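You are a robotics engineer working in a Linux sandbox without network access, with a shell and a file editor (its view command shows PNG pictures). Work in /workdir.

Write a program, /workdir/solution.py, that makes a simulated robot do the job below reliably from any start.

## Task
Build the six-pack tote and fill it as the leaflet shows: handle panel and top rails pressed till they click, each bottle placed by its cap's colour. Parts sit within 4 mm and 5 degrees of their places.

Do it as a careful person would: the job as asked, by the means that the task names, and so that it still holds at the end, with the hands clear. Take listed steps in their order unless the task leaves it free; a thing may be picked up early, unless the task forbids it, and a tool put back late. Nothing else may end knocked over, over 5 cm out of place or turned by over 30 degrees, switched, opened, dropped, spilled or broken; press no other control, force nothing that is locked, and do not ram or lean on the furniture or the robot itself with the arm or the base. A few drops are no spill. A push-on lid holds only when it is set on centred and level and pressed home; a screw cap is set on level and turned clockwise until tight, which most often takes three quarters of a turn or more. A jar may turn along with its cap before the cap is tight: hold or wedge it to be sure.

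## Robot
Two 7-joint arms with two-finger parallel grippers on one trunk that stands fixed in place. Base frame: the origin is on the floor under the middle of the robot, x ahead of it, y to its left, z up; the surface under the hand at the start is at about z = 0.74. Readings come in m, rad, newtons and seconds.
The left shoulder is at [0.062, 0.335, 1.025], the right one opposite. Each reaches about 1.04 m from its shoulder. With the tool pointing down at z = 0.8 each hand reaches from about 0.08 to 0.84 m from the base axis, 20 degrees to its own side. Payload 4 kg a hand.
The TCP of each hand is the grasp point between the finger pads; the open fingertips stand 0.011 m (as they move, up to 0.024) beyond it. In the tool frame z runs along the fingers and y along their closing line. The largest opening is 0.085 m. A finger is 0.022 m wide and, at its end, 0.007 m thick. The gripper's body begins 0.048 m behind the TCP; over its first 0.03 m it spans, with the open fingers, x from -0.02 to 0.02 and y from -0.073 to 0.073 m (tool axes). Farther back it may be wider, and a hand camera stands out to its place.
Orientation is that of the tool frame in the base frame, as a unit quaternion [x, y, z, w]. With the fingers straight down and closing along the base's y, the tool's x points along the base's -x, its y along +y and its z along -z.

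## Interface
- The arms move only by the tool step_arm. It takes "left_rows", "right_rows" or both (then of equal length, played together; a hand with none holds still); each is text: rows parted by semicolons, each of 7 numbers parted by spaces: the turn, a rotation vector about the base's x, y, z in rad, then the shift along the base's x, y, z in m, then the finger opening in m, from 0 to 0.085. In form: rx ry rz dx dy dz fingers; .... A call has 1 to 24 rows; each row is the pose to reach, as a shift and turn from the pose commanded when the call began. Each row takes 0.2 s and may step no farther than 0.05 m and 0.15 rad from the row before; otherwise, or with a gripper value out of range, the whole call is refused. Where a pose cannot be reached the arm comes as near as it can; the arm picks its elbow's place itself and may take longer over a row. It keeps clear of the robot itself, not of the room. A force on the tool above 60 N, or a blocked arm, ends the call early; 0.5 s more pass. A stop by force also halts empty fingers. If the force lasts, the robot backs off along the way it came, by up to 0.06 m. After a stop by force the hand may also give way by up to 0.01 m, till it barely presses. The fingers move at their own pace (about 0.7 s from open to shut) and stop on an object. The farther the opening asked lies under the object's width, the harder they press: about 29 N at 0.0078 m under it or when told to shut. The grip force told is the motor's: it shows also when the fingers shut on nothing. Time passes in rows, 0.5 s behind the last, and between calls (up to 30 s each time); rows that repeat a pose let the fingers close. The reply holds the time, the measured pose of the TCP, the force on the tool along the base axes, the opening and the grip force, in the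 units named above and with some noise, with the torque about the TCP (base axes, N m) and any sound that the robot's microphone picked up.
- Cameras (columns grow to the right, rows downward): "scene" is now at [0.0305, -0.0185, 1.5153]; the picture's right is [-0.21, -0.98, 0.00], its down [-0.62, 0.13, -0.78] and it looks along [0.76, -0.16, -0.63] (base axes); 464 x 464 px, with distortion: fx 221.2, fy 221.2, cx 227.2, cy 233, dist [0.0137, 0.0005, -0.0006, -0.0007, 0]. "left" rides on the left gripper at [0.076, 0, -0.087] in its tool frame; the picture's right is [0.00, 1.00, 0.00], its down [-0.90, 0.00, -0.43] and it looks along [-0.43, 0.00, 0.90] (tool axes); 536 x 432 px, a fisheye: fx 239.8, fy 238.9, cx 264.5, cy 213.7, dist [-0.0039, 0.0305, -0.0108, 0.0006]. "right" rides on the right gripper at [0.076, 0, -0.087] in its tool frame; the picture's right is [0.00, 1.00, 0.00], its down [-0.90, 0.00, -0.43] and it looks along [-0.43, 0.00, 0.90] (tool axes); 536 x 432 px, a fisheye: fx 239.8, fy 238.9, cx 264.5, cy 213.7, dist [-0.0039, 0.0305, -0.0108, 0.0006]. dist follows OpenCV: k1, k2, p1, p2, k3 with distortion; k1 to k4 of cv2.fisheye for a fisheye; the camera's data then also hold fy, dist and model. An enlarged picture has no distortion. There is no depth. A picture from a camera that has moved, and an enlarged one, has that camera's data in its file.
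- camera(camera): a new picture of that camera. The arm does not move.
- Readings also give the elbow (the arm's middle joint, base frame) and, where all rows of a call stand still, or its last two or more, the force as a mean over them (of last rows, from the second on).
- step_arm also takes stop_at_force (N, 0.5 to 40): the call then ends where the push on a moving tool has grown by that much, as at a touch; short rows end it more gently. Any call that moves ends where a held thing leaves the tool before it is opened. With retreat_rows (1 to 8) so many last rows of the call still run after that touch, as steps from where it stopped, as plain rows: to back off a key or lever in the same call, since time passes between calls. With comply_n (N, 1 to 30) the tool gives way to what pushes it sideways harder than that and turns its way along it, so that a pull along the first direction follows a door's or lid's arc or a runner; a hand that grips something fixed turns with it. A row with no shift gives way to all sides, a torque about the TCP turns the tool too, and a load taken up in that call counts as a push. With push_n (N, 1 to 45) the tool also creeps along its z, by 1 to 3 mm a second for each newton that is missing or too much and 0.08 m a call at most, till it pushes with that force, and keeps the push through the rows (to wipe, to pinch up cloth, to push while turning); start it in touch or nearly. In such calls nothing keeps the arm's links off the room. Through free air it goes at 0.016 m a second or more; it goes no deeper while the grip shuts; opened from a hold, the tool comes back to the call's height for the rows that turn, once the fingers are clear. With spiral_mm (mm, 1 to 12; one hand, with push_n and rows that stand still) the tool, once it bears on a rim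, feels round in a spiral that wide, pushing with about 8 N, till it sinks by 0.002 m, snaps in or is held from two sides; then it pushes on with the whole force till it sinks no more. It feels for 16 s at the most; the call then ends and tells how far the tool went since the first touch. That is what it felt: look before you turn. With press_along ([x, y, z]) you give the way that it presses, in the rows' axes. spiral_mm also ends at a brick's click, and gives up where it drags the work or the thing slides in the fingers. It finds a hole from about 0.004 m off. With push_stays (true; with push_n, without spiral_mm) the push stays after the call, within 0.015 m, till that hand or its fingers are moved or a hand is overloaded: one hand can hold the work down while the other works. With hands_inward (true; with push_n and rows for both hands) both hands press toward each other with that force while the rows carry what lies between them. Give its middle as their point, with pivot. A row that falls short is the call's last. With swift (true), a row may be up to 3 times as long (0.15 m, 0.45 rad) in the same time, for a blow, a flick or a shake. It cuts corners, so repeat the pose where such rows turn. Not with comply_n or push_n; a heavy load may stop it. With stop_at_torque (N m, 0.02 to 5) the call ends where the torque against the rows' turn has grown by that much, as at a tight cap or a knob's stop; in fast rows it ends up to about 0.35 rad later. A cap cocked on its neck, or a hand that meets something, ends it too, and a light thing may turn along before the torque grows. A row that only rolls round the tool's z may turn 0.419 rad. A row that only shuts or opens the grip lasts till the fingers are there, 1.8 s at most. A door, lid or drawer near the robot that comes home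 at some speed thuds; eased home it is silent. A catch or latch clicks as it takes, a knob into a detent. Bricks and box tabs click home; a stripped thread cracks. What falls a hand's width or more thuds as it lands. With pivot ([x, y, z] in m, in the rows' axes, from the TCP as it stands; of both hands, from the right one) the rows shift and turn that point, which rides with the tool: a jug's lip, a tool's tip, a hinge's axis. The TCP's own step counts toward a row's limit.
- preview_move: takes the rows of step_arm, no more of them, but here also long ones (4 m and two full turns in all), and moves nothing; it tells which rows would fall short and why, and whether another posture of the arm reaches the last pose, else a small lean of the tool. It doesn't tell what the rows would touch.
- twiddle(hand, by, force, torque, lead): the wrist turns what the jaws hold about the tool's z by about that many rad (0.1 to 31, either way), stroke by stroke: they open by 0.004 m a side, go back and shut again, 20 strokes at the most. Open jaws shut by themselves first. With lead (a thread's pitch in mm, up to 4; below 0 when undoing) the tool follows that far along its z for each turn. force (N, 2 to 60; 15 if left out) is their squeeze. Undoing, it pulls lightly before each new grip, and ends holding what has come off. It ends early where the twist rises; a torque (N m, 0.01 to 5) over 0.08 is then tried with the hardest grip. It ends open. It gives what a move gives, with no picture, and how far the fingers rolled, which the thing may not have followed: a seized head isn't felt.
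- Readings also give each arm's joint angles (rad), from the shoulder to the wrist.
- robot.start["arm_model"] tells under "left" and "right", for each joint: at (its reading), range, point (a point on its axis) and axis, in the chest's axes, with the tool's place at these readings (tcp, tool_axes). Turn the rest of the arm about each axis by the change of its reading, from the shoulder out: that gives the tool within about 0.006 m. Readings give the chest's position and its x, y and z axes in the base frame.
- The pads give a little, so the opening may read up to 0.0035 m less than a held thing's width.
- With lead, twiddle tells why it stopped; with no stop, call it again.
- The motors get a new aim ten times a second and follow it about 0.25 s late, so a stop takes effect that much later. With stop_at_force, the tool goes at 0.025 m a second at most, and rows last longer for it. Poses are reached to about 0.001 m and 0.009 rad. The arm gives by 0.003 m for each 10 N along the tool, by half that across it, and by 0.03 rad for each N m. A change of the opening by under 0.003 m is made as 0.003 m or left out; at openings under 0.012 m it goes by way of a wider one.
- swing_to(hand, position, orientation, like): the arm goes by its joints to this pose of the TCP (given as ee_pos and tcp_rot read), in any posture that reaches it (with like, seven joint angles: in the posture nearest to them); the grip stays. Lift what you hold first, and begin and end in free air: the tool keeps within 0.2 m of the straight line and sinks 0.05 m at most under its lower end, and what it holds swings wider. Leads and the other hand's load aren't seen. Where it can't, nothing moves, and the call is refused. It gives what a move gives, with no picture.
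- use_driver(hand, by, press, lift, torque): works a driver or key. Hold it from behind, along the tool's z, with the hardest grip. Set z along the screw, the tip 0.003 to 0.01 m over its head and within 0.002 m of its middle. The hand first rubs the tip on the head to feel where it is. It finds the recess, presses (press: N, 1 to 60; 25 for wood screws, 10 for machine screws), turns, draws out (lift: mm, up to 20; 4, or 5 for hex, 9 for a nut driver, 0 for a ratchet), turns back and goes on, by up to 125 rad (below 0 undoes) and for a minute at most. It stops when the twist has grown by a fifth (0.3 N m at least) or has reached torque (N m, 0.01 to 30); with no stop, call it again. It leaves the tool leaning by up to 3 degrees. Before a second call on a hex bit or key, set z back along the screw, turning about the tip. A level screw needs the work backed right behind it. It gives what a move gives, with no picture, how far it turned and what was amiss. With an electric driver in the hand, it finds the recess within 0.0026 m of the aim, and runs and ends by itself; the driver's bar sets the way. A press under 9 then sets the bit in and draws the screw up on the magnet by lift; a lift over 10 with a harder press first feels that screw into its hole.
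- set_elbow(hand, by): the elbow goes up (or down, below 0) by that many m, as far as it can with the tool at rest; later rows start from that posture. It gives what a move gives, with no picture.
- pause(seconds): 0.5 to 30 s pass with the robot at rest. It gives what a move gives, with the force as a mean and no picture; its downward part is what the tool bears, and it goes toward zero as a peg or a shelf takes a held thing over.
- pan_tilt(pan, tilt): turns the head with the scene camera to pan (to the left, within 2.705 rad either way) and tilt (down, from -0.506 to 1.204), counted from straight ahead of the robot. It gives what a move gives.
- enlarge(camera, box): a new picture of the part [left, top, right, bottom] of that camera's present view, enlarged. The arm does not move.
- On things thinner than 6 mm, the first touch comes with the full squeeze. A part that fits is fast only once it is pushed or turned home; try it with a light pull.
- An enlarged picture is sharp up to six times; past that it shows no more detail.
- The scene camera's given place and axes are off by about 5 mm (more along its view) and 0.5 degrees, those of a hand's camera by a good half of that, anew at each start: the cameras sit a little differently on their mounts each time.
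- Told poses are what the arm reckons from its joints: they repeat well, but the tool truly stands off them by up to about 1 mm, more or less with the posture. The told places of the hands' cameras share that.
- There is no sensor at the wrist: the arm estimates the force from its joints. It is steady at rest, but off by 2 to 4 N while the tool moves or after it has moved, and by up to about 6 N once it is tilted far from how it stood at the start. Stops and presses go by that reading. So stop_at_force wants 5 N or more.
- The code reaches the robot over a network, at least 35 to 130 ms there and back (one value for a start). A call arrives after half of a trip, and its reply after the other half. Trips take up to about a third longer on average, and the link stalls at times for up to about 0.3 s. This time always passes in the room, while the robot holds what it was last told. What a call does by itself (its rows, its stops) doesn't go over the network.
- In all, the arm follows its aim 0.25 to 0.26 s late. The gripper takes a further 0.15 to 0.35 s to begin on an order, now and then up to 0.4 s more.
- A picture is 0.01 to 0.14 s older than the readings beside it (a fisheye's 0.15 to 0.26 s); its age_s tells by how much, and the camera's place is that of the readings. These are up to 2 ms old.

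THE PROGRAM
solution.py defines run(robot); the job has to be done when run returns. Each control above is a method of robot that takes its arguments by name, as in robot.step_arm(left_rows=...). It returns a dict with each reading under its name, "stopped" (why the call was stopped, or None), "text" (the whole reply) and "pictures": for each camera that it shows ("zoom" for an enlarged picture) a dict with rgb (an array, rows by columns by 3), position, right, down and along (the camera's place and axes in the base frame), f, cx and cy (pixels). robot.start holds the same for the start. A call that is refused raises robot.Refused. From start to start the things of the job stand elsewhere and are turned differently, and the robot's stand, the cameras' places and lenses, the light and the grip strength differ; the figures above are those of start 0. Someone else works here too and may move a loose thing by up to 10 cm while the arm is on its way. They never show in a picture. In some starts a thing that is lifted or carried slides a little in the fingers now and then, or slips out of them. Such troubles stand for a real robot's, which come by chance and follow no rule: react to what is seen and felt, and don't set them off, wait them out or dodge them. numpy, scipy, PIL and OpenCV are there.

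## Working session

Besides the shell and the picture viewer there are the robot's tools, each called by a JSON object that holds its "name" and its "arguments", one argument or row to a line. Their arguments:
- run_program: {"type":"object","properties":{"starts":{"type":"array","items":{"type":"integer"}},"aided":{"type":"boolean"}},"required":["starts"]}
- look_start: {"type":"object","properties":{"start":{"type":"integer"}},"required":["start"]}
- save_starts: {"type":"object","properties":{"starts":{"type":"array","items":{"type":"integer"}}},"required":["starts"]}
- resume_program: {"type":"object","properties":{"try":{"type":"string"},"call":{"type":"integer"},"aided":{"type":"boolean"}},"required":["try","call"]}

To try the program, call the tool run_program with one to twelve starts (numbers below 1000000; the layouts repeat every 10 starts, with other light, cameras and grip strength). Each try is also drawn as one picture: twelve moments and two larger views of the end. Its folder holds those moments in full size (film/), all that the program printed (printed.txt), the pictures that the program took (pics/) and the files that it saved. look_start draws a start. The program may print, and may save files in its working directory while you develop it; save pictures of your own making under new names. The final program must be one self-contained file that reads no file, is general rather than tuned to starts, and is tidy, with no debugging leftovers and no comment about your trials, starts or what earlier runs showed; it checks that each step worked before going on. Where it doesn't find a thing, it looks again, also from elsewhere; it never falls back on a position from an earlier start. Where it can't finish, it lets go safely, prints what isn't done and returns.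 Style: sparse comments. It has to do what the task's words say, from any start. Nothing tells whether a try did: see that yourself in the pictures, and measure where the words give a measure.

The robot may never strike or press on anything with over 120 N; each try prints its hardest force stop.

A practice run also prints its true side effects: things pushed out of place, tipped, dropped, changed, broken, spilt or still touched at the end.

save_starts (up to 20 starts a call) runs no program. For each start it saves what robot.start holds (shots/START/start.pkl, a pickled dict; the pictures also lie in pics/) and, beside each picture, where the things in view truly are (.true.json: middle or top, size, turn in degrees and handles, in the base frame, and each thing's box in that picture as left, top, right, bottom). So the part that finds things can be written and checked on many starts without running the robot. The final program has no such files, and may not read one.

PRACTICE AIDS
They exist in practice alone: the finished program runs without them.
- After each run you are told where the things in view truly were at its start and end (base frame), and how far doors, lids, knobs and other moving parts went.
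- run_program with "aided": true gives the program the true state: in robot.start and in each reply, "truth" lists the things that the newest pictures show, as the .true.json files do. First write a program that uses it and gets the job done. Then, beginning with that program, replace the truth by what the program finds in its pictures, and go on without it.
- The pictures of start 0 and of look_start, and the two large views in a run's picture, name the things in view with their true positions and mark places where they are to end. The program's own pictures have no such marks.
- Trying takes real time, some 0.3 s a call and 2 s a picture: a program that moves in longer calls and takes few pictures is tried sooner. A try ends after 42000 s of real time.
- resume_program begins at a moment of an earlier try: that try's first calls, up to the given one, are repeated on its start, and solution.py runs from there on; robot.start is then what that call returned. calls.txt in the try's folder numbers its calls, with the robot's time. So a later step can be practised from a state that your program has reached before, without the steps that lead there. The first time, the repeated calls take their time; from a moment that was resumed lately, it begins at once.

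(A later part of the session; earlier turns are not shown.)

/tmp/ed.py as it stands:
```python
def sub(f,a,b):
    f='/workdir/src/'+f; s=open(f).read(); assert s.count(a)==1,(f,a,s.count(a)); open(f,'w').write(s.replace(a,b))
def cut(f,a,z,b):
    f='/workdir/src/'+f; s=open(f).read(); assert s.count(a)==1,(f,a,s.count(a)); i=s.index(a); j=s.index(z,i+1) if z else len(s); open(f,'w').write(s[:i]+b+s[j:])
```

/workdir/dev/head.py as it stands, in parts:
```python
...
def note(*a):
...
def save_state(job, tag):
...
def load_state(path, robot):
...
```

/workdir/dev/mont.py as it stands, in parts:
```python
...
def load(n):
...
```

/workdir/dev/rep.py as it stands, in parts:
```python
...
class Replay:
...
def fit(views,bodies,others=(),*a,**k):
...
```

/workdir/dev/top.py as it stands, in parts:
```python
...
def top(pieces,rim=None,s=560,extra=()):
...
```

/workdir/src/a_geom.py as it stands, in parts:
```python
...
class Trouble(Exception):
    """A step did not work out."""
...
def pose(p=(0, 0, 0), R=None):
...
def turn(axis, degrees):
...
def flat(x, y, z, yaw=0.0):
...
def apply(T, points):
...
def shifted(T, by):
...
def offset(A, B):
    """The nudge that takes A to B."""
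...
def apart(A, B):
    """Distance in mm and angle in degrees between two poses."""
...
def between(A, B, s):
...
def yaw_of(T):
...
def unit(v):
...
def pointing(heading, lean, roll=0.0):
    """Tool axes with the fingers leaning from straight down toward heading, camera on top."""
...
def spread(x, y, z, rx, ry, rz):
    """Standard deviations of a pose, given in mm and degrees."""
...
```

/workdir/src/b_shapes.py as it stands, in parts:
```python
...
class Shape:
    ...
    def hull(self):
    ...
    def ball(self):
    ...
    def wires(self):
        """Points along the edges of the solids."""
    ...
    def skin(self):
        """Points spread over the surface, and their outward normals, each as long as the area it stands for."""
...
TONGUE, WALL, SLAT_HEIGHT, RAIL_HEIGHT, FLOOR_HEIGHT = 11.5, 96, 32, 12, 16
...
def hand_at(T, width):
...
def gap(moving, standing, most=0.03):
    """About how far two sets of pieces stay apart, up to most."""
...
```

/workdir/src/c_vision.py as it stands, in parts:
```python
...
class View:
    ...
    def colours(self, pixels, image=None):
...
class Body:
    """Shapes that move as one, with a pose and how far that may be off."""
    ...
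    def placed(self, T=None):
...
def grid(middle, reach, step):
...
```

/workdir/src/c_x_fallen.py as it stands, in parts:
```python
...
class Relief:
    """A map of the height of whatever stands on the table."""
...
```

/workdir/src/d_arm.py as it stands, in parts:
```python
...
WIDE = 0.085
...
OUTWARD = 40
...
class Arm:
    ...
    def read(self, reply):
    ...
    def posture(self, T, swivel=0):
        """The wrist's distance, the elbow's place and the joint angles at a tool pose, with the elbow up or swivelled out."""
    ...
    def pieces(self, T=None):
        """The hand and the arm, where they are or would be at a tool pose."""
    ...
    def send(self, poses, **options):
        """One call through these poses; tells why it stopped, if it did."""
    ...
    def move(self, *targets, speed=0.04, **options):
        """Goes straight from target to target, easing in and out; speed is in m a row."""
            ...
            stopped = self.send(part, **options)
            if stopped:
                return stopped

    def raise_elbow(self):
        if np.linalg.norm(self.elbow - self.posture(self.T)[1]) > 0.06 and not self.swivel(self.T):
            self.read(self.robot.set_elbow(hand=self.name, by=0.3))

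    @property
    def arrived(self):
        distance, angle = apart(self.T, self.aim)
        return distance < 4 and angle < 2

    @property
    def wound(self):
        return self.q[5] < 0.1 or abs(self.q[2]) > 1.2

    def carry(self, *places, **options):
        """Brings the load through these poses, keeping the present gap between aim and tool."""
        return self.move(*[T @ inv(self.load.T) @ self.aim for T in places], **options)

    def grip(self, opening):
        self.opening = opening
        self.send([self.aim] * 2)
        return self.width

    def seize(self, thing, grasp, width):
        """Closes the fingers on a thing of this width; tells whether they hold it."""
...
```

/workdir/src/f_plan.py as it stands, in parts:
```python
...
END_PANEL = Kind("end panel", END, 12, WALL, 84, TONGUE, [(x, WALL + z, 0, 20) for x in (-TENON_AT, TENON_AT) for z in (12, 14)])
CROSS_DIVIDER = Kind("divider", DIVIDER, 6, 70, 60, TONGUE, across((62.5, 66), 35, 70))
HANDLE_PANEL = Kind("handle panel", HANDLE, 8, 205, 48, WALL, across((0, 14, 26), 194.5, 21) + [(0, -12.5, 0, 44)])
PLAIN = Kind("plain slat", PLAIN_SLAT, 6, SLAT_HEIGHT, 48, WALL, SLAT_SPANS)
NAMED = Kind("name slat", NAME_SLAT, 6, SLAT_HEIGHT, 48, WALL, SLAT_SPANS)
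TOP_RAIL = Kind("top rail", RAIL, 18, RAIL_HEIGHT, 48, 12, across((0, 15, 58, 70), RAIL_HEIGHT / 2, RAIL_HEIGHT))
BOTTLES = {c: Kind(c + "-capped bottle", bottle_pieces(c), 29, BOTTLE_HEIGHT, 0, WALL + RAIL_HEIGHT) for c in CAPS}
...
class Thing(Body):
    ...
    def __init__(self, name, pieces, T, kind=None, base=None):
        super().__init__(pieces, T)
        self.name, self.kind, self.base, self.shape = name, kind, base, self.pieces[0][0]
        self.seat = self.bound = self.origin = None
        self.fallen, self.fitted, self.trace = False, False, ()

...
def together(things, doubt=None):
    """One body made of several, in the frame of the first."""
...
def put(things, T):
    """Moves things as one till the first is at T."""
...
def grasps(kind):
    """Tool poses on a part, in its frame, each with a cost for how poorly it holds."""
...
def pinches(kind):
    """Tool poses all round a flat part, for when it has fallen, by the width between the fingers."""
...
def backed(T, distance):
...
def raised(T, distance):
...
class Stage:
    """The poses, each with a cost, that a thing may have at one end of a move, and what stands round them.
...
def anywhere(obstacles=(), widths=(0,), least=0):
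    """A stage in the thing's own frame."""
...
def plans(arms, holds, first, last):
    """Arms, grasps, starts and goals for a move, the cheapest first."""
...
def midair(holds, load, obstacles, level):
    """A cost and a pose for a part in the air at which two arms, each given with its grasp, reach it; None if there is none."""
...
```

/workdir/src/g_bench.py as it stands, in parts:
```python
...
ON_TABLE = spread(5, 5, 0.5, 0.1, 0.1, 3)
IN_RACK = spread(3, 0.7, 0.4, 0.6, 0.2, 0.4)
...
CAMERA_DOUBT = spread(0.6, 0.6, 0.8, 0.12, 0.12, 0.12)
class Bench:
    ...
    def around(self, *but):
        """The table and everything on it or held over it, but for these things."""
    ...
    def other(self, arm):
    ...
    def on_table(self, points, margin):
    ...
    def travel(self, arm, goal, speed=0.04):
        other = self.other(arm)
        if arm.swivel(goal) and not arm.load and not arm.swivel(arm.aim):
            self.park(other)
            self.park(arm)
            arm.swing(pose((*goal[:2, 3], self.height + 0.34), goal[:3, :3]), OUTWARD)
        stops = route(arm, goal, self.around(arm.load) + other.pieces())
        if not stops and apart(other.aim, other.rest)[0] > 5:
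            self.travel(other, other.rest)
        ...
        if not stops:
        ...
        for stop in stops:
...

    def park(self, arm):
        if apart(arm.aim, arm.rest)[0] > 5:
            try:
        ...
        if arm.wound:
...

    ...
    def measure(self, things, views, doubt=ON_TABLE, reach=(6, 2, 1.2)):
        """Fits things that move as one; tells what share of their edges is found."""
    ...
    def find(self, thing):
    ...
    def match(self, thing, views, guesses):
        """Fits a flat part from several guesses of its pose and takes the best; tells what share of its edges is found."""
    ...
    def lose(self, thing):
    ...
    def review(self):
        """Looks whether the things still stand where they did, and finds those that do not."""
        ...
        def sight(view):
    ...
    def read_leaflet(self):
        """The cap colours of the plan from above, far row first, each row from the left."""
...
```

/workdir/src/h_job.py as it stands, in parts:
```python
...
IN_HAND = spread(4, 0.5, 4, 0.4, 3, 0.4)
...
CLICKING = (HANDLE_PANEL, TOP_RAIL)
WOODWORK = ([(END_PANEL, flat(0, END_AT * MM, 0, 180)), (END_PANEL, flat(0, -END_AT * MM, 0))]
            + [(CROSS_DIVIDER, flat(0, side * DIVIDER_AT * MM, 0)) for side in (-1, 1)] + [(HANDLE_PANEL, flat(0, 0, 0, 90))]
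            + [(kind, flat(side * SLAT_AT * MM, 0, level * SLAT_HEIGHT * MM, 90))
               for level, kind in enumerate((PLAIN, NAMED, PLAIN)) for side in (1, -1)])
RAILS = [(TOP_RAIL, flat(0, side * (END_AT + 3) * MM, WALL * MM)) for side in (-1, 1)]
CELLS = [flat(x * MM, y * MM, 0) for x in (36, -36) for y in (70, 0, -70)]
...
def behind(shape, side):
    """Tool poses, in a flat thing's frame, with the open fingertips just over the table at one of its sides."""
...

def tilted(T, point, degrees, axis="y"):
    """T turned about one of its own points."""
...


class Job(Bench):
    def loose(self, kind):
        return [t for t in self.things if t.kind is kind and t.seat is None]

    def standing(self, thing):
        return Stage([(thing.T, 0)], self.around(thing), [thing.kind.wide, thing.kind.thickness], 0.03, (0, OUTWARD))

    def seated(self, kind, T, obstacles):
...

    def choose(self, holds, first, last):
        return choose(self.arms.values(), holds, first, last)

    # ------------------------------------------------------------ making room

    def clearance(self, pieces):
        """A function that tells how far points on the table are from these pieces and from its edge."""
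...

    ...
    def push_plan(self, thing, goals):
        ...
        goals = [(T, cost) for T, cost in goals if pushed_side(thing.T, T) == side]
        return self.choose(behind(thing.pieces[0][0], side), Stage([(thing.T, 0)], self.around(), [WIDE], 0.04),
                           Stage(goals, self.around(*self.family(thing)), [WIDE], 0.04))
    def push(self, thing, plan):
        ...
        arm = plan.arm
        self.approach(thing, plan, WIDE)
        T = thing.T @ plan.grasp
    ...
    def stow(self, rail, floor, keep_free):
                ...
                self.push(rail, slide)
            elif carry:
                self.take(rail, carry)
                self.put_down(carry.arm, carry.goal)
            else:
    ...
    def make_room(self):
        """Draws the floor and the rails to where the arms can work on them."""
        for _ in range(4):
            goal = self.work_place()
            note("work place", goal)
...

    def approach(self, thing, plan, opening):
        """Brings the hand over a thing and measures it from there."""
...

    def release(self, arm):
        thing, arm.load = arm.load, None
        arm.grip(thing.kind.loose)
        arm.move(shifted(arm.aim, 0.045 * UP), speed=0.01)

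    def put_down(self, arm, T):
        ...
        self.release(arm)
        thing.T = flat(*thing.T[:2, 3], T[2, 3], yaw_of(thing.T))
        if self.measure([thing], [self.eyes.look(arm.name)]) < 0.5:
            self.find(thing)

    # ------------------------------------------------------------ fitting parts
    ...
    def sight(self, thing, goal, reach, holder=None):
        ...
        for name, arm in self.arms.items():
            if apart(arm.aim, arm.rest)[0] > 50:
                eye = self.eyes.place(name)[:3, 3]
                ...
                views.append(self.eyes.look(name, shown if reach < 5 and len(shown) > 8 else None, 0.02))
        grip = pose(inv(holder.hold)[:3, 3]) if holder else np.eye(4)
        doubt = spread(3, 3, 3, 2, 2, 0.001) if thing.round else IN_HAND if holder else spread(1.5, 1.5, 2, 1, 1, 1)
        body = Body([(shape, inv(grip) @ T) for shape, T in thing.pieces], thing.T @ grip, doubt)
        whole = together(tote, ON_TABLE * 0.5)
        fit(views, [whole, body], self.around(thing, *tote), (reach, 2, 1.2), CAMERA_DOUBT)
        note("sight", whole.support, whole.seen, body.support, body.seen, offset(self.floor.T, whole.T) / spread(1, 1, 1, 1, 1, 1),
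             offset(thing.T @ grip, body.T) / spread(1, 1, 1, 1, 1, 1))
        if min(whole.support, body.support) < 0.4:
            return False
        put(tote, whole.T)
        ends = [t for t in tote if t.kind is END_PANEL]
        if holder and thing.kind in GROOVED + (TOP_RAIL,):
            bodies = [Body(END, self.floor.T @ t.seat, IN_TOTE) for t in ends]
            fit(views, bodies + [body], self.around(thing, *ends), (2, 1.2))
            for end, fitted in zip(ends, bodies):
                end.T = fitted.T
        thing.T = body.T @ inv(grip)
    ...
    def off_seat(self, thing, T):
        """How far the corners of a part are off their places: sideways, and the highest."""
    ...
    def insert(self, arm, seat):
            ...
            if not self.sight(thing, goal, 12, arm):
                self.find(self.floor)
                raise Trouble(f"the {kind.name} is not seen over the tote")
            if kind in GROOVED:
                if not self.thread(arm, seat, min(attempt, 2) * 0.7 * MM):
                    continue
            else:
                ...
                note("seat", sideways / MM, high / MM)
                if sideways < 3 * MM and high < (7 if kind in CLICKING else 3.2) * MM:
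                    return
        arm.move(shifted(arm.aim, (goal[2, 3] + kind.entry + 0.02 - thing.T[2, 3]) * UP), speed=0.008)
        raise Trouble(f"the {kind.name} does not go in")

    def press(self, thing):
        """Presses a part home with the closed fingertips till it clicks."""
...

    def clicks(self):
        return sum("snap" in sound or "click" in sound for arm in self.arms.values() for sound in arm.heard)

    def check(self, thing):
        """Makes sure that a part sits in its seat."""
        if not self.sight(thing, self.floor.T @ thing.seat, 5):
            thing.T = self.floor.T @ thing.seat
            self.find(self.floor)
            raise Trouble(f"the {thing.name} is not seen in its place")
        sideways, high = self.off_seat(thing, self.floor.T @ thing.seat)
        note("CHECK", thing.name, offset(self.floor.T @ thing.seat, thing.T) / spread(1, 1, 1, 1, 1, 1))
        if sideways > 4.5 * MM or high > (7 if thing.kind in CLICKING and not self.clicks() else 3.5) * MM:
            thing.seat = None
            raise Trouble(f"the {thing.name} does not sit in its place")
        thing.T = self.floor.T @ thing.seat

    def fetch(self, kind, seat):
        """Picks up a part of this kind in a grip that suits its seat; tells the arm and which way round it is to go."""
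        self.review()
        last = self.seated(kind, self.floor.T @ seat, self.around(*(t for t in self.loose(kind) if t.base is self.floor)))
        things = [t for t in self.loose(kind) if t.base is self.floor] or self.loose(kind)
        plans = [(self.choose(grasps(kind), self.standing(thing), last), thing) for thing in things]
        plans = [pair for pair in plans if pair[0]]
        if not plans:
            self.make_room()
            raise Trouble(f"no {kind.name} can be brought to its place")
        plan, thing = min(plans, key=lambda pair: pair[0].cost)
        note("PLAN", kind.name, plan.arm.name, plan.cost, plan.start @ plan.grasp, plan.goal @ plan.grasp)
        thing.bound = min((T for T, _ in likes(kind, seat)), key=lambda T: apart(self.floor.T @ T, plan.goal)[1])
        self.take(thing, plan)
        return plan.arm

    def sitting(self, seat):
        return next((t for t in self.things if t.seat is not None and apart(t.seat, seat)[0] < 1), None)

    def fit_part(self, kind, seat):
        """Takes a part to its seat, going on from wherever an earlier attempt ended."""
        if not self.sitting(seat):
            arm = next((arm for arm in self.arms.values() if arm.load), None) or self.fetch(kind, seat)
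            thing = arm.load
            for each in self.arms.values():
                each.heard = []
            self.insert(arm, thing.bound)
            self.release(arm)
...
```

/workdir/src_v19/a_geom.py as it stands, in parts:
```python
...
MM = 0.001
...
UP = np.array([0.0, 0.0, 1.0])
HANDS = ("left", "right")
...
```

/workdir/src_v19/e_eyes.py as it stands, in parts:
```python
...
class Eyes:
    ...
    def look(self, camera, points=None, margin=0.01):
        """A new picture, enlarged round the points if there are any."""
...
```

```bash
cd /workdir; python3 - <<'E'
exec(open('/tmp/ed.py').read())
sub('h_job.py','''def tilted(T, point''','''def fingertips_at(point, heading, lean):
    """The tool pose at which the closed fingertips bear on a point from above."""
    return pose(point, pointing(heading, lean)) @ pose((0.011 * (lean > 0), 0, -0.024))


def tilted(T, point''')
sub('h_job.py','''        return Stage([(thing.T, 0)], self.around(thing), [thing.kind.wide, thing.kind.thickness], 0.03, (0, OUTWARD))
''','''        return Stage([(thing.T, 0)], self.around(thing), [thing.kind.wide, thing.kind.thickness], 0.03, (0, OUTWARD), thing.away)
''')
sub('f_plan.py','''    @property
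    def round(self):''','''    @property
    def away(self):
        """How a hand comes to this thing."""
        return backed if self.fallen else raised

    @property
    def round(self):''')
cut('h_job.py','    def choose(self, holds','    # ------------------------------------------------------------ making room','''    def plans(self, holds, first, last, arms=None):
        """After setbacks, chance has a say in the grasp, so that the same one does not fail again."""
        holds = [(T, cost + 0.3 * min(self.setbacks, 4) * self.rng.random()) for T, cost in holds]
        return plans(arms or self.arms.values(), holds, first, last)

    def choose(self, holds, first, last, arms=None):
        return next(self.plans(holds, first, last, arms), None)

    @property
    def holder(self):
        return next((arm for arm in self.arms.values() if arm.load), None)

''')
sub('h_job.py','class Job(Bench):\n','class Job(Bench):\n    setbacks = 0\n\n')
sub('h_job.py','behind(thing.pieces[0][0], side)','behind(thing.shape, side)')
sub('h_job.py','self.approach(thing, plan, WIDE)','self.approach(thing, plan)')
sub('h_job.py','''            elif carry:
                self.take''','''            elif carry:
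                self.review()
                self.take''')
sub('h_job.py','''        """Draws the floor and the rails to where the arms can work on them."""
''','''        """Draws the floor and the rails to where the arms can work on them."""
        self.lay_rails()
''')
cut('h_job.py','    def approach(self, thing, plan, opening):','    def release(self, arm):','''    def approach(self, thing, plan):
        """Brings the hand up to a thing and measures it from there."""
        arm, before = plan.arm, thing.T
        arm.grip(plan.widths[0])
        self.travel(arm, thing.away(thing.T @ plan.grasp, 0.045))
        family = self.family(thing)
        views = [self.eyes.look(arm.name), self.eyes.look("scene", together(family).corners(), 0.02)]
        if thing.fallen:
            found = alone = self.match(thing, views, [thing.T @ flip for flip in thing.shape.unlike])
        else:
            found = self.measure(family, views)
            alone = self.measure([thing], views, IN_RACK, (3, 1.2)) if thing.base else found
        note("approach", thing.name, found, alone, offset(before, thing.T) / spread(1, 1, 1, 1, 1, 1))
        if not found and thing.fallen or thing.base and found > 0.6 and alone < 0.5:
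            self.lose(thing)
        elif min(found, alone) < 0.5:
            self.find(thing)
        elif max(apart(before @ plan.grasp, thing.T @ plan.grasp)) < 12:
            return
        raise Trouble(f"the {thing.name} was not where it had been")

    def close_on(self, thing, plan):
        arm, T = plan.arm, thing.T @ plan.grasp
        arm.move(thing.away(T, 0.04))
        blocked = arm.move(T, speed=0.005, stop_at_force=8) and apart(arm.T, T)[0] > 2.5
        if blocked or not arm.seize(thing, plan.grasp, plan.widths[1]):
            note("no grip", blocked, arm.width / MM)
            arm.grip(plan.widths[0])
            arm.move(thing.away(T, 0.045), speed=0.01)
            raise Trouble(f"the fingers did not close on the {thing.name}")
        note("took", arm.width / MM, arm.squeeze, offset(T, arm.T) / spread(1, 1, 1, 1, 1, 1))

    def take(self, thing, plan):
        arm = plan.arm
        self.approach(thing, plan)
        self.close_on(thing, plan)
        thing.base = thing.bound = None
        for _ in range(6):
            rise = next((h for h in np.arange(0.03, 0.2, 0.01) if gap(thing.placed(raised(thing.T, h)), self.around(thing)) > 0.008), 0.03)
            arm.move(raised(arm.aim, rise), speed=0.008, **({"stop_at_force": 20} if thing.fallen else {}))
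            if not thing.fallen or self.gauge(arm):
                break

    def swung(self, holder, angles):
        """The poses of a held part that has turned between the fingers."""
        return [tilted(holder.T, (0, 0, 0.017), angle) @ holder.hold for angle in angles]

    def gauge(self, holder):
        """Measures how a part sits in the fingers; tells whether that is as it was thought."""
        thing, before = holder.load, holder.load.T
        views = [self.eyes.look("scene", thing.corners(), 0.05)]
        views += [self.eyes.look(name) for name, arm in self.arms.items() if not arm.resting]
        if self.match(thing, views, [thing.T @ flip for flip in thing.shape.unlike]) < 0.75:
            self.match(thing, views, [thing.T] + self.swung(holder, range(-90, 91, 9)))
        holder.hold = inv(holder.T) @ thing.T
        note("gauge", offset(before, thing.T) / spread(1, 1, 1, 1, 1, 1))
        return np.linalg.norm(apply(before, thing.shape.hull) - thing.corners(), axis=1).max() < 0.01

''')
sub('h_job.py','''        arm.grip(thing.kind.loose)
        arm.move(shifted(arm.aim, 0.045 * UP), speed=0.01)
''','''        arm.grip(min(arm.held_width + thing.kind.loose - thing.kind.thickness + MM, WIDE))
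        arm.move(raised(arm.aim, 0.045), speed=0.01)
''')
sub('h_job.py','''        thing.T = flat(*thing.T[:2, 3], T[2, 3], yaw_of(thing.T))
        if self.measure([thing], [self.eyes.look(arm.name)]) < 0.5:
            self.find(thing)
''','''        if not (thing.round or thing.kind is TOP_RAIL and T[2, 2] > 0.99):
            return self.lose(thing)
        thing.T, thing.fallen = flat(*thing.T[:2, 3], self.height, yaw_of(thing.T)), False
        if self.measure([thing], [self.eyes.look(arm.name)]) < 0.5:
            self.find(thing)

    def free_spots(self, thing, turns, width):
        """A stage of places on the bare table where a thing can be set down, turned in one of these ways."""
        clear, spots = self.clearance(self.around(thing)[:-1]), []
        for R in turns:
            corners = np.vstack([apply(pose(R=R) @ T, shape.wires[::4]) for shape, T in thing.pieces])
            middle = np.r_[corners[:, :2].mean(0), corners[:, 2].min()]
            places = self.top[::7] * (1, 1, 0) + self.height * UP - middle
            spots += [(pose(place, R), np.linalg.norm(place - thing.T[:3, 3]) - 20 * min(room, 0.05))
                      for place, room in zip(places, clear(places[:, None] + corners).min(1)) if room > 0.015 and place[0] < 0.85]
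        return Stage(sorted(spots, key=lambda spot: spot[1])[:120], self.around(thing), [min(width + 0.012, WIDE), width], 0.03)

    def set_aside(self, arm):
        """Puts what a hand holds down on the bare table."""
        thing = arm.load
        level = flat(0, 0, 0, yaw_of(thing.T)) if thing.T[2, 2] > 0.95 else thing.T
        spots = self.free_spots(thing, [turn("z", yaw) @ level[:3, :3] for yaw in (0, -30, 30, -60, 60)], arm.held_width)
        plan = self.choose([(inv(arm.hold), 0)], anywhere(), spots, [arm])
        if not plan:
            raise Trouble(f"there is no room to put the {thing.name} down")
        self.put_down(arm, plan.goal)

    # ------------------------------------------------------------ getting fallen parts back

    def pickings(self, thing, poses):
        """Ways to take a fallen part, at one of these poses, by whatever edges offer."""
        return merge(*(self.plans(holds, Stage(poses, self.around(thing), [min(width + 0.012, WIDE), width], 0.045, away=backed), anywhere())
                       for width, holds in pinches(thing.kind).items()), key=lambda plan: plan.cost)

    def meeting(self, thing, holder, grasp, width, last):
        """Where and how the other hand can take a part over; it has a goal if that grasp suits the last stage."""
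        taker, kind, width = self.other(holder), thing.kind, min(width + 0.012, WIDE)
        beside = anywhere(hand_at(grasp, width) + hand_at(backed(grasp, 0.04), width), [kind.wide + 0.006, kind.thickness], 4 * MM)
        for holds, stage in ((grasps(kind), last), (pinches(kind)[kind.thickness], anywhere())):
            tried = []
            for plan in islice(self.plans(holds, beside, stage, [taker]), 60):
                if all(apart(plan.grasp, other)[1] > 12 for other in tried) and len(tried) < 8:
                    tried.append(plan.grasp)
                    found = midair([(holder, grasp), (taker, plan.grasp)], thing, self.around(thing), self.height)
                    if found:
                        return plan._replace(cost=plan.cost + found[0] + 3 * (stage is not last), start=found[1],
                                             goal=plan.goal if stage is last else None)

    def hand_over(self, holder, last):
        """Passes a part from hand to hand till one holds it by its top edge, fit for the last stage."""
        thing = holder.load
        thing.fallen = True
        for _ in range(8):
            plan = self.meeting(thing, holder, inv(holder.hold), holder.held_width, last)
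            if not plan:
                self.set_aside(holder)
                break
            taker = plan.arm
            note("MEET", holder.name, plan.cost, plan.start, plan.start @ inv(holder.hold), plan.start @ plan.grasp, plan.goal is not None)
            self.park(taker)
            taker.grip(plan.widths[0])
            self.travel(holder, plan.start @ inv(holder.hold), 0.025)
            if not self.gauge(holder):
                continue
            self.travel(taker, backed(thing.T @ plan.grasp, 0.06))
            if not self.gauge(holder):
                continue
            self.close_on(thing, plan)
            holder.load = None
            holder.grip(min(holder.held_width + 0.012, WIDE))
            holder.move(backed(holder.aim, 0.06), speed=0.008)
            self.park(holder)
            holder = taker
            if self.gauge(holder) and plan.goal is not None:
                thing.bound, thing.fallen = inv(self.floor.T) @ plan.goal, False
                return
        raise Trouble(f"the {thing.name} does not pass from hand to hand")

    def drag(self, thing):
        """Slides a fallen part, under the closed fingertips, to where there is room to take it."""
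        known, points = self.around(thing), apply(thing.T, thing.shape.skin[0])
        relief, middle = Relief(known, self.height), points.mean(0)
        face = thing.T[:3, 1] * np.sign(thing.T[2, 1])
        level = pose(middle, Rotation.align_vectors([UP], [face])[0].as_matrix()) @ pose(-middle)
        clear = self.clearance([(shape, T) for shape, T in known if apply(T, shape.hull)[:, 2].max() > points[:, 2].min() + 3 * MM])
        steps = np.array([(x, y, 0) for x, y in grid(np.zeros(2), 0.16, 0.01) if math.hypot(x, y) > 0.02])
        inner, lying = middle + 0.95 * (points - middle), apply(level, points)
        bumps = np.max([relief.rise(inner + s * steps[:, None]) for s in np.linspace(0.1, 1, 10)], 0) - max(relief.rise(inner[None])[0], 0)
        rises, rooms = relief.rise(lying + steps[:, None]), clear(lying + steps[:, None]).min(1)
        goals = [(shifted(level @ thing.T, step + rise * UP), 3 * np.linalg.norm(step) - 20 * min(room, 0.06) + 8 * max((middle + step)[0] - 0.66, 0))
                 for step, bump, rise, room in zip(steps, bumps, rises, rooms) if bump < 2 * MM]
        goals = sorted(goals, key=lambda goal: goal[1])[:120:4]
        tops = points[unit(thing.shape.skin[1]) @ thing.T[2, :3] > 0.6]
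        tops = tops[np.argsort(np.linalg.norm((tops - middle)[:, :2], axis=1))[:25:3]]
        holds = [(inv(thing.T) @ fingertips_at(point, heading, lean), lean / 60 + 20 * np.linalg.norm((point - middle)[:2]))
                 for point, heading, lean in product(tops, range(0, 360, 30), (0, 15, 30, 45))]
        for goal in [plan.start for plan in islice(self.pickings(thing, goals), 3)] + [T for T, _ in goals[:6]]:
            step = (goal - level @ thing.T)[:3, 3] * (1, 1, 0)
            plan = self.choose(holds, *(Stage([(T, 0)], known, [0], 0.045) for T in (thing.T, shifted(thing.T, step))))
            if plan:
                break
        else:
            raise Trouble(f"the {thing.name} lies where no hand gets at it")
        note("DRAG", plan.arm.name, step / MM, thing.T @ plan.grasp)
        arm = plan.arm
        self.approach(thing, plan)
        T = thing.T @ plan.grasp
        arm.move(raised(T, 0.012), speed=0.01)
        arm.move(raised(T, -0.006), speed=0.003, stop_at_force=6)
        arm.move(arm.aim, arm.aim, shifted(arm.aim, step), speed=0.006, push_n=9)
        arm.move(raised(arm.aim, 0.06), speed=0.01)
        arm.resync()
        thing.T = shifted(thing.T, step)
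        self.lose(thing)

    def retrieve(self, thing, last):
        """Gets a fallen part back into a hand, held by its top edge, fit for the last stage."""
        for _ in range(4):
            self.review()
            plan = self.choose(grasps(thing.kind), self.standing(thing), last)
            if plan:
                note("DIRECT", plan.arm.name, plan.cost)
                bound = inv(self.floor.T) @ plan.goal
                self.take(thing, plan)
                if max(apart(inv(plan.arm.hold), plan.grasp)) < 8:
                    thing.bound, thing.fallen = bound, False
                    return
                return self.hand_over(plan.arm, last)
            options = []
            for plan in islice(self.pickings(thing, [(thing.T, 0)]), 80):
                if len(options) < 6 and all(plan.arm is not other.arm or apart(plan.grasp, other.grasp)[1] > 25
                                            or apart(plan.grasp, other.grasp)[0] > 40 for _, other in options):
                    then = self.meeting(thing, plan.arm, plan.grasp, plan.widths[1], last)
                    options.append((plan.cost + (then.cost if then else 99), plan))
            note("options", np.array([cost for cost, _ in options]))
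            cost, plan = min(options, key=lambda option: option[0], default=(99, None))
            if cost < 90:
                note("PICK", plan.arm.name, plan.cost, plan.widths[1] / MM, thing.T @ plan.grasp)
                self.take(thing, plan)
                return self.hand_over(plan.arm, last)
            self.drag(thing)
        raise Trouble(f"the {thing.name} cannot be taken up again")

    def lay_rails(self):
        """Sees that the hands are empty and that the loose rails lie flat on the table."""
        if self.holder:
            self.set_aside(self.holder)
        if self.lost:
            self.review()
        for rail in self.loose(TOP_RAIL):
            if rail.fallen:
                self.retrieve(rail, self.free_spots(rail, [turn("z", yaw) for yaw in range(0, 360, 30)], TOP_RAIL.thickness))
                self.put_down(self.holder, self.floor.T @ rail.bound)
''')
sub('d_arm.py','''    @property
    def wound(self):''','''    @property
    def resting(self):
        return apart(self.aim, self.rest)[0] < 5

    def resync(self):
        """Takes the pose at rest as the aim, after a call that has shifted it."""
        self.send([self.aim] * 3)
        self.aim = self.T

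    @property
    def wound(self):''')
s=open('/workdir/src/g_bench.py').read()
s=s.replace('apart(other.aim, other.rest)[0] > 5','not other.resting').replace('apart(arm.aim, arm.rest)[0] > 5','not arm.resting'); open('/workdir/src/g_bench.py','w').write(s)
sub('h_job.py','apart(arm.aim, arm.rest)[0] > 50','not arm.resting')
s=open('/workdir/src/h_job.py').read()
s=s.replace('.pieces[0][0]','.shape'); open('/workdir/src/h_job.py','w').write(s)
cut('h_job.py','        grip = pose(inv(holder.hold)','        put(tote, whole.T)','''        doubt = spread(3, 3, 3, 2, 2, 0.001) if thing.round else IN_HAND if holder else spread(1.5, 1.5, 2, 1, 1, 1)
        for again in (False, True):
            grip = pose(inv(thing.T)[:3] @ holder.T[:, 3]) if holder else np.eye(4)
            body = Body([(shape, inv(grip) @ T) for shape, T in thing.pieces], thing.T @ grip, doubt)
            whole = together(tote, ON_TABLE * 0.5)
            fit(views, [whole, body], self.around(thing, *tote), (reach, 2, 1.2), CAMERA_DOUBT)
            note("sight", whole.support, whole.seen, body.support, body.seen, offset(self.floor.T, whole.T) / spread(1, 1, 1, 1, 1, 1),
                 offset(thing.T @ grip, body.T) / spread(1, 1, 1, 1, 1, 1))
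            if body.support > 0.68 or whole.support < 0.55 or thing.round or again:
                break
            self.match(thing, views, [thing.T] + (self.swung(holder, range(-33, 34, 6)) if holder else [
                raised(tilted(thing.T, (0, 0, 0), pitch), height) for pitch, height in product((-9, -4, 0, 4, 9), (0.012, 0.03))]))
        if min(whole.support, body.support) < 0.5:
            return False
''')
sub('h_job.py','''                self.find(self.floor)
                raise Trouble(f"the {kind.name} is not seen over the tote")
''','''                self.find(self.floor)
                if not thing.round and not self.gauge(arm):
                    thing.bound = None
                raise Trouble(f"the {kind.name} is not seen over the tote")
''')
sub('h_job.py','''                if sideways < 3 * MM and high < (7 if kind in CLICKING else 3.2) * MM:
                    return
''','''                if sideways < 3 * MM and high < (7 if kind in CLICKING else 3.2) * MM or self.hangs(thing, goal):
                    return
''')
cut('h_job.py','    def press(self, thing):','    def clicks(self):','''    def hangs(self, thing, T):
        """Whether a slat is well inside both grooves, and only has to go farther down."""
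        corners = apply(inv(T) @ thing.T, thing.shape.hull) - thing.shape.hull
        return (thing.kind in (PLAIN, NAMED) and np.abs(corners[:, 1]).max() < 2.5 * MM and np.abs(corners[:, 0]).max() < 8 * MM
                and (T[2, 3] - self.floor.T[2, 3]) + corners[:, 2].max() < (WALL - 8) * MM)

    def touch(self, thing, along):
        """Brings the closed fingertips just over a place on a part's top edge; tells the arm and the pose at which they touch."""
        holds = [(fingertips_at((along + aside, 0, thing.kind.top), heading, lean), lean / 20 + 20 * abs(aside))
                 for heading, lean, aside in product(range(0, 360, 90), (0, 8, 16, 24), (0, -0.012, 0.012))]
        plan = self.choose(holds, Stage([(thing.T, 0)], self.around(thing), [0], 0.03), anywhere())
        if not plan:
            raise Trouble(f"no hand gets at the {thing.name}")
        arm = plan.arm
        self.park(self.other(arm))
        arm.grip(0)
        self.travel(arm, raised(thing.T @ plan.grasp, 0.03))
        self.check(thing)
        arm.move(raised(thing.T @ plan.grasp, 0.012), speed=0.005)
        return arm, thing.T @ plan.grasp

    def tamp(self, thing):
        """Pushes down the higher end of a part that has stuck short of its seat."""
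        seat, half = self.floor.T @ thing.seat, thing.shape.hull[:, 0].max()
        along = 0.65 * half * np.sign(thing.T[2, 0]) * (abs(thing.T[2, 0]) > 0.01)
        arm, touch = self.touch(thing, along)
        high = (apply(thing.T, (along, 0, 0)) - seat[:3, 3])[2]
        stopped = arm.move(raised(touch, -high - 4 * MM), speed=0.003, stop_at_force=14 + 4 * min(self.setbacks, 4))
        note("tamped", along, high / MM, stopped, (arm.T - touch)[:3, 3] / MM)
        thing.T = between(thing.T, seat, np.clip((touch - arm.T)[2, 3] / max(high, MM), 0, 1))
        arm.move(raised(touch, 0.03), speed=0.01)

    def press(self, thing):
        """Presses a part home till it clicks."""
        self.review()
        arm, touch = self.touch(thing, (0, 0.03, -0.03)[self.setbacks % 3])
        force = arm.force
        arm.move(raised(touch, -0.008), speed=0.002, stop_at_force=6)
        for _ in range(14):
            stopped = arm.move(raised(arm.aim, -4 * MM), speed=0.002)
            if self.clicks() or stopped or (arm.force - force)[2] > 50 or (touch - arm.T)[2, 3] > 0.014:
                break
        note("pressed", (arm.T - touch)[:3, 3] / MM, arm.force - force, self.clicks())
        arm.move(raised(touch, 0.04), speed=0.01)
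        if not self.clicks():
            raise Trouble(f"the {thing.name} does not click")

''')
cut('h_job.py','    def check(self, thing):',None,'''    def check(self, thing):
        """Tells whether a part is down in its seat; one that is not even in line with it counts as fallen."""
        if not self.sight(thing, self.floor.T @ thing.seat, 5):
            self.find(self.floor)
            if not self.sight(thing, self.floor.T @ thing.seat, 8):
                self.lose(thing)
                raise Trouble(f"the {thing.name} is not in its place")
        seat = self.floor.T @ thing.seat
        sideways, high = self.off_seat(thing, seat)
        note("CHECK", thing.name, offset(seat, thing.T) / spread(1, 1, 1, 1, 1, 1))
        if sideways < 4.5 * MM and high < (7 if thing.kind in CLICKING and not self.clicks() else 3.5) * MM:
            thing.T = seat
            return True
        if not self.hangs(thing, seat) and (sideways > 6 * MM or high > 9 * MM):
            thing.base, thing.seat, thing.fallen = None, None, True
            raise Trouble(f"the {thing.name} does not sit in its place")
        return False

    def fetch(self, kind, last):
        """Picks up a part of this kind in a grip that suits its seat."""
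        self.review()
        for thing in self.loose(kind):
            if thing.fallen:
                return self.retrieve(thing, last())
        stage = last()
        options = [(self.choose(grasps(kind), self.standing(thing), stage), thing) for thing in self.loose(kind)]
        plan, thing = min((pair for pair in options if pair[0]), key=lambda pair: pair[0].cost, default=(None, None))
        if not plan:
            self.make_room()
            raise Trouble(f"no {kind.name} can be brought to its place")
        note("PLAN", kind.name, plan.arm.name, plan.cost, plan.start @ plan.grasp, plan.goal @ plan.grasp)
        bound = inv(self.floor.T) @ plan.goal
        self.take(thing, plan)
        thing.bound = bound

    def sitting(self, seat):
        return next((t for t in self.things if t.seat is not None and apart(t.seat, seat)[0] < 1), None)

    def missing(self):
        return [(kind, seat) for kind, seat in self.steps if not (self.sitting(seat) and self.sitting(seat).fitted)]

    def fit_next(self):
        """Takes the next part to its seat, going on from wherever an earlier attempt ended."""
        def last():
            return self.seated(kind, self.floor.T @ seat, self.around(*(t for t in self.loose(kind) if t.fallen), self.holder and self.holder.load))

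        kind, seat = self.missing()[0]
        if not self.sitting(seat):
            if self.holder and self.holder.load.kind is not kind:
                self.set_aside(self.holder)
            if not self.holder:
                self.fetch(kind, last)
            if self.holder.load.bound is None:
                self.hand_over(self.holder, last())
            arm, thing = self.holder, self.holder.load
            for each in self.arms.values():
                each.heard = []
            self.insert(arm, thing.bound)
            self.release(arm)
            thing.base, thing.seat = self.floor, thing.bound
        thing = self.sitting(seat)
        if not self.check(thing):
            self.tamp(thing)
        elif kind in CLICKING and not self.clicks():
            self.press(thing)
        else:
            thing.fitted = True
            return
        if not self.check(thing):
            raise Trouble(f"the {thing.name} is not down in its seat")
        thing.fitted = kind not in CLICKING or self.clicks() > 0

    def persist(self, step):
        """Tries a step again for as long as that makes sense."""
        for self.setbacks in range(12):
            try:
                return step()
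            except (Trouble, self.robot.Refused) as trouble:
                note("AGAIN", trouble)
                last = trouble
                if isinstance(trouble, Dropped):
                    arm, thing = trouble.arm, trouble.arm.load
                    arm.load = None
                    self.lose(thing)
                    arm.move(raised(arm.aim, 0.05), speed=0.01)
        raise last
''')
E
cat > dev/m1.py <<'E'
RESUME, LAST = None, 99
def main(robot):
    if RESUME:
        jobs = [load_state('/workdir/runs/%s.pkl' % r, robot) for r in RESUME]
        def off(j):
            if 'left_ee_pos' in robot.start: return sum(np.abs(j.arms[h].T[:3, 3] - robot.start[h + '_ee_pos']).sum() for h in HANDS)
            return min(np.linalg.norm(j.eyes.place(h)[:3, 3] - p['position']) for h in j.eyes.lens for p in robot.start['pictures'].values())
        job = min(jobs, key=off); note('resumed', [off(j) for j in jobs]); upgrade(job)
    else:
        job = Job(robot); job.persist(job.survey); job.colours = job.read_leaflet(); job.done = -1; save_state(job, 's')
    job.steps = WOODWORK + RAILS + [(BOTTLES[job.colours[i]], CELLS[i]) for i in (1, 0, 2, 4, 3, 5)]
    if job.done < 0:
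        job.persist(job.make_room); job.done = 0; save_state(job, 0)
    while job.missing() and job.done < LAST:
        before_step(job)
        job.persist(job.fit_next); job.done = len(job.steps) - len(job.missing()); save_state(job, job.done)
    for a in job.arms.values(): job.park(a)
    note('DONE'); job.eyes.look('scene', together(job.family(job.floor)).corners(), 0.03)
def before_step(job): pass
def upgrade(job):
    if not hasattr(job, 'lost'): job.lost, job.rng = [], np.random.default_rng(0)
    for t in job.things:
        for k, v in dict(shape=t.pieces[0][0], fallen=False, fitted=t.seat is not None, trace=(), bound=None).items(): t.__dict__.setdefault(k, v)
    job.table.colour = 'table'
E
cat >> dev/rep.py <<'E'
exec(open('/workdir/dev/m1.py').read())
E
cat > dev/r2.py <<'E'
# offline: pick + handover feasibility for parts lying about
exec(open('/workdir/dev/top.py').read())
import sys
F='/workdir/runs/019_start39'
for kind,state,step in ((END_PANEL,0,0),(END_PANEL,1,1),(CROSS_DIVIDER,2,2),(HANDLE_PANEL,4,4),(PLAIN,6,6),(TOP_RAIL,6,11)):
    job=load_state(F+'/state_%d.pkl'%state, Replay(F)); upgrade(job)
    for a in job.arms.values(): a.T=a.aim=a.rest; a.elbow=a.posture(a.T)[1]
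    t0=time.time(); print(kind.name,{round(w/MM):len(h) for w,h in pinches(kind).items()},'%.1fs'%(time.time()-t0))
    thing=job.loose(kind)[0]; thing.base=None; thing.fallen=True
    seat=(WOODWORK+RAILS)[step][1]
    rng=np.random.default_rng(1); n=0
    while n<4:
        T=flat(rng.uniform(.55,.82),rng.uniform(-.4,.2),0,rng.uniform(0,360))@pose(R=turn('x',rng.choice([-90,90])))@pose(-thing.shape.ball[0])
        P=apply(T,thing.shape.wires); rel=Relief(job.around(thing),job.height); T=raised(T,rel.rise(P[None])[0])
        if T[2,3]>job.height+.03 or not job.on_table(P,0).all(): continue
        n+=1; thing.T=T; t0=time.time()
        last=job.seated(kind,job.floor.T@seat,job.around(thing)); out=[]; opts=[]
        for plan in islice(job.pickings(thing,[(thing.T,0)]),80):
            if len(opts)<6 and all(plan.arm is not o.arm or apart(plan.grasp,o.grasp)[1]>25 or apart(plan.grasp,o.grasp)[0]>40 for o in opts):
                then=job.meeting(thing,plan.arm,plan.grasp,plan.widths[1],last); opts.append(plan)
                out.append('%s%d %.1f+%s'%(plan.arm.name[0],plan.widths[1]/MM,plan.cost,'%.1f%s'%(then.cost,'*'*(then.goal is None)) if then else 'X'))
        print('  ',(apply(T,thing.shape.ball[0])/MM).round(),round(yaw_of(T)),out,'%.0fs'%(time.time()-t0),flush=True)
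E
timeout 560 python3 dev/r2.py
```

```text
end panel {12: 414, 20: 36} 0.2s
   [ 634. -146.  762.] -62 ['r20 1.6+-0.3', 'r20 1.6+-0.2', 'l20 2.1+-0.1', 'l20 2.2+-0.3'] 3s
   [660. -70. 762.] 10 ['r20 1.8+-0.3', 'r20 1.9+-0.2', 'r20 1.9+-0.3', 'r20 1.9+-0.2', 'l20 2.5+0.2', 'l20 2.8+0.2'] 3s
   [ 695. -202.  762.] -76 ['r20 1.6+-0.3', 'r20 1.6+-0.2'] 2s
   [ 632. -128.  762.] 48 ['l20 1.4+-0.3', 'l20 1.5+-0.1', 'r20 1.7+-0.0', 'r20 1.7+-0.3', 'r20 1.8+-0.0', 'r20 1.8+-0.1'] 3s
end panel {12: 414, 20: 36} 0.0s
   [ 634. -146.  762.] -62 ['r20 1.6+2.8', 'r20 1.6+-0.1', 'l20 2.1+0.1', 'l20 2.2+0.1'] 3s
   [ 695. -202.  762.] -76 ['r20 1.6+2.8', 'r20 1.6+-0.1'] 2s
   [ 605. -243.  762.] -90 ['r20 1.4+0.0', 'r20 1.4+2.8'] 2s
   [ 626. -109.  762.] -7 ['r20 1.8+-0.1', 'r20 1.8+2.8', 'r20 1.9+-0.1', 'r20 1.9+3.2', 'l20 2.3+-0.2', 'l20 2.5+-0.4'] 4s
divider {6: 428, 70: 48} 0.2s
   [ 634. -146.  759.] -62 ['l70 1.4+-0.6', 'r70 1.5+-0.0', 'r70 1.5+-0.4', 'l70 2.1+-0.4', 'r70 2.2+-0.2', 'r70 2.3+-0.2'] 3s
   [ 632. -128.  759.] 48 ['r70 1.3+-0.2', 'r70 1.8+-0.1'] 1s
   [ 626. -109.  759.] -7 ['r70 1.3+-0.2', 'l70 2.0+-0.4', 'r70 2.3+-0.2', 'l70 2.4+-0.4'] 2s
   [771.  10. 761.] -77 [] 0s
handle panel {8: 390, 21: 140, 44: 8} 0.4s
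   [688. 170. 762.] 52 ['l44 1.4+-0.2', 'l21 2.1+0.0', 'l21 2.2+0.3', 'l21 2.1+0.0', 'l44 2.2+-0.2', 'r21 2.6+0.1'] 5s
   [718.  66. 762.] -139 ['r21 0.9+0.3', 'l44 1.5+-0.4', 'l44 2.0+-0.4'] 2s
   [781. 117. 762.] -44 ['l21 0.4+0.2', 'l21 0.7+0.2', 'l21 1.3+0.3', 'r44 2.1+-0.1', 'l44 2.2+-0.3', 'l44 2.7+-0.4'] 4s
   [744. 101. 762.] 101 ['l21 1.3+0.2', 'l21 1.5+0.2', 'l21 1.5+0.3', 'l21 2.1+0.2', 'r21 2.3+0.5', 'l21 2.3+0.2'] 4s
plain slat {6: 372, 32: 180} 0.2s
   [688. 170. 761.] 52 ['l32 1.0+2.6*', 'l32 1.2+0.9', 'l32 1.2+2.8*', 'l32 1.2+1.1', 'l32 1.4+1.1', 'l32 1.4+0.9'] 5s
   [ 626. -109.  759.] -7 ['r32 1.2+1.1', 'l32 1.6+1.1', 'l32 1.9+1.1', 'r32 2.7+1.4', 'r32 3.0+1.0'] 4s
   [746. -75. 743.] 100 ['l32 1.7+1.1', 'l32 1.8+0.9'] 3s
   [718.  66. 761.] -139 ['l32 1.4+0.9', 'l32 1.4+2.5*', 'l32 1.6+2.5*', 'l32 1.6+1.2', 'r32 1.7+1.7', 'l32 2.0+1.4'] 5s
top rail {18: 372, 12: 196} 0.2s
   [688. 170. 767.] 52 ['l12 0.9+1.6', 'l12 1.0+1.8', 'l12 1.1+1.4', 'l12 1.1+1.4', 'l12 1.3+1.6', 'l12 1.3+1.5'] 3s
   [746. -75. 749.] 100 ['l12 0.1+2.0', 'l12 0.3+1.4'] 1s
   [593. 182. 767.] -174 ['l12 -0.2+1.6', 'l12 -0.4+1.3', 'l12 0.9+1.4', 'r12 0.6+2.5', 'l18 1.2+1.4', 'l18 1.3+1.6'] 4s
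   [718.  66. 767.] -139 ['l12 1.0+1.6', 'l12 1.2+1.9', 'r12 1.2+2.4', 'l12 1.3+1.6', 'l12 1.5+1.6', 'r12 1.8+1.9'] 3s
```

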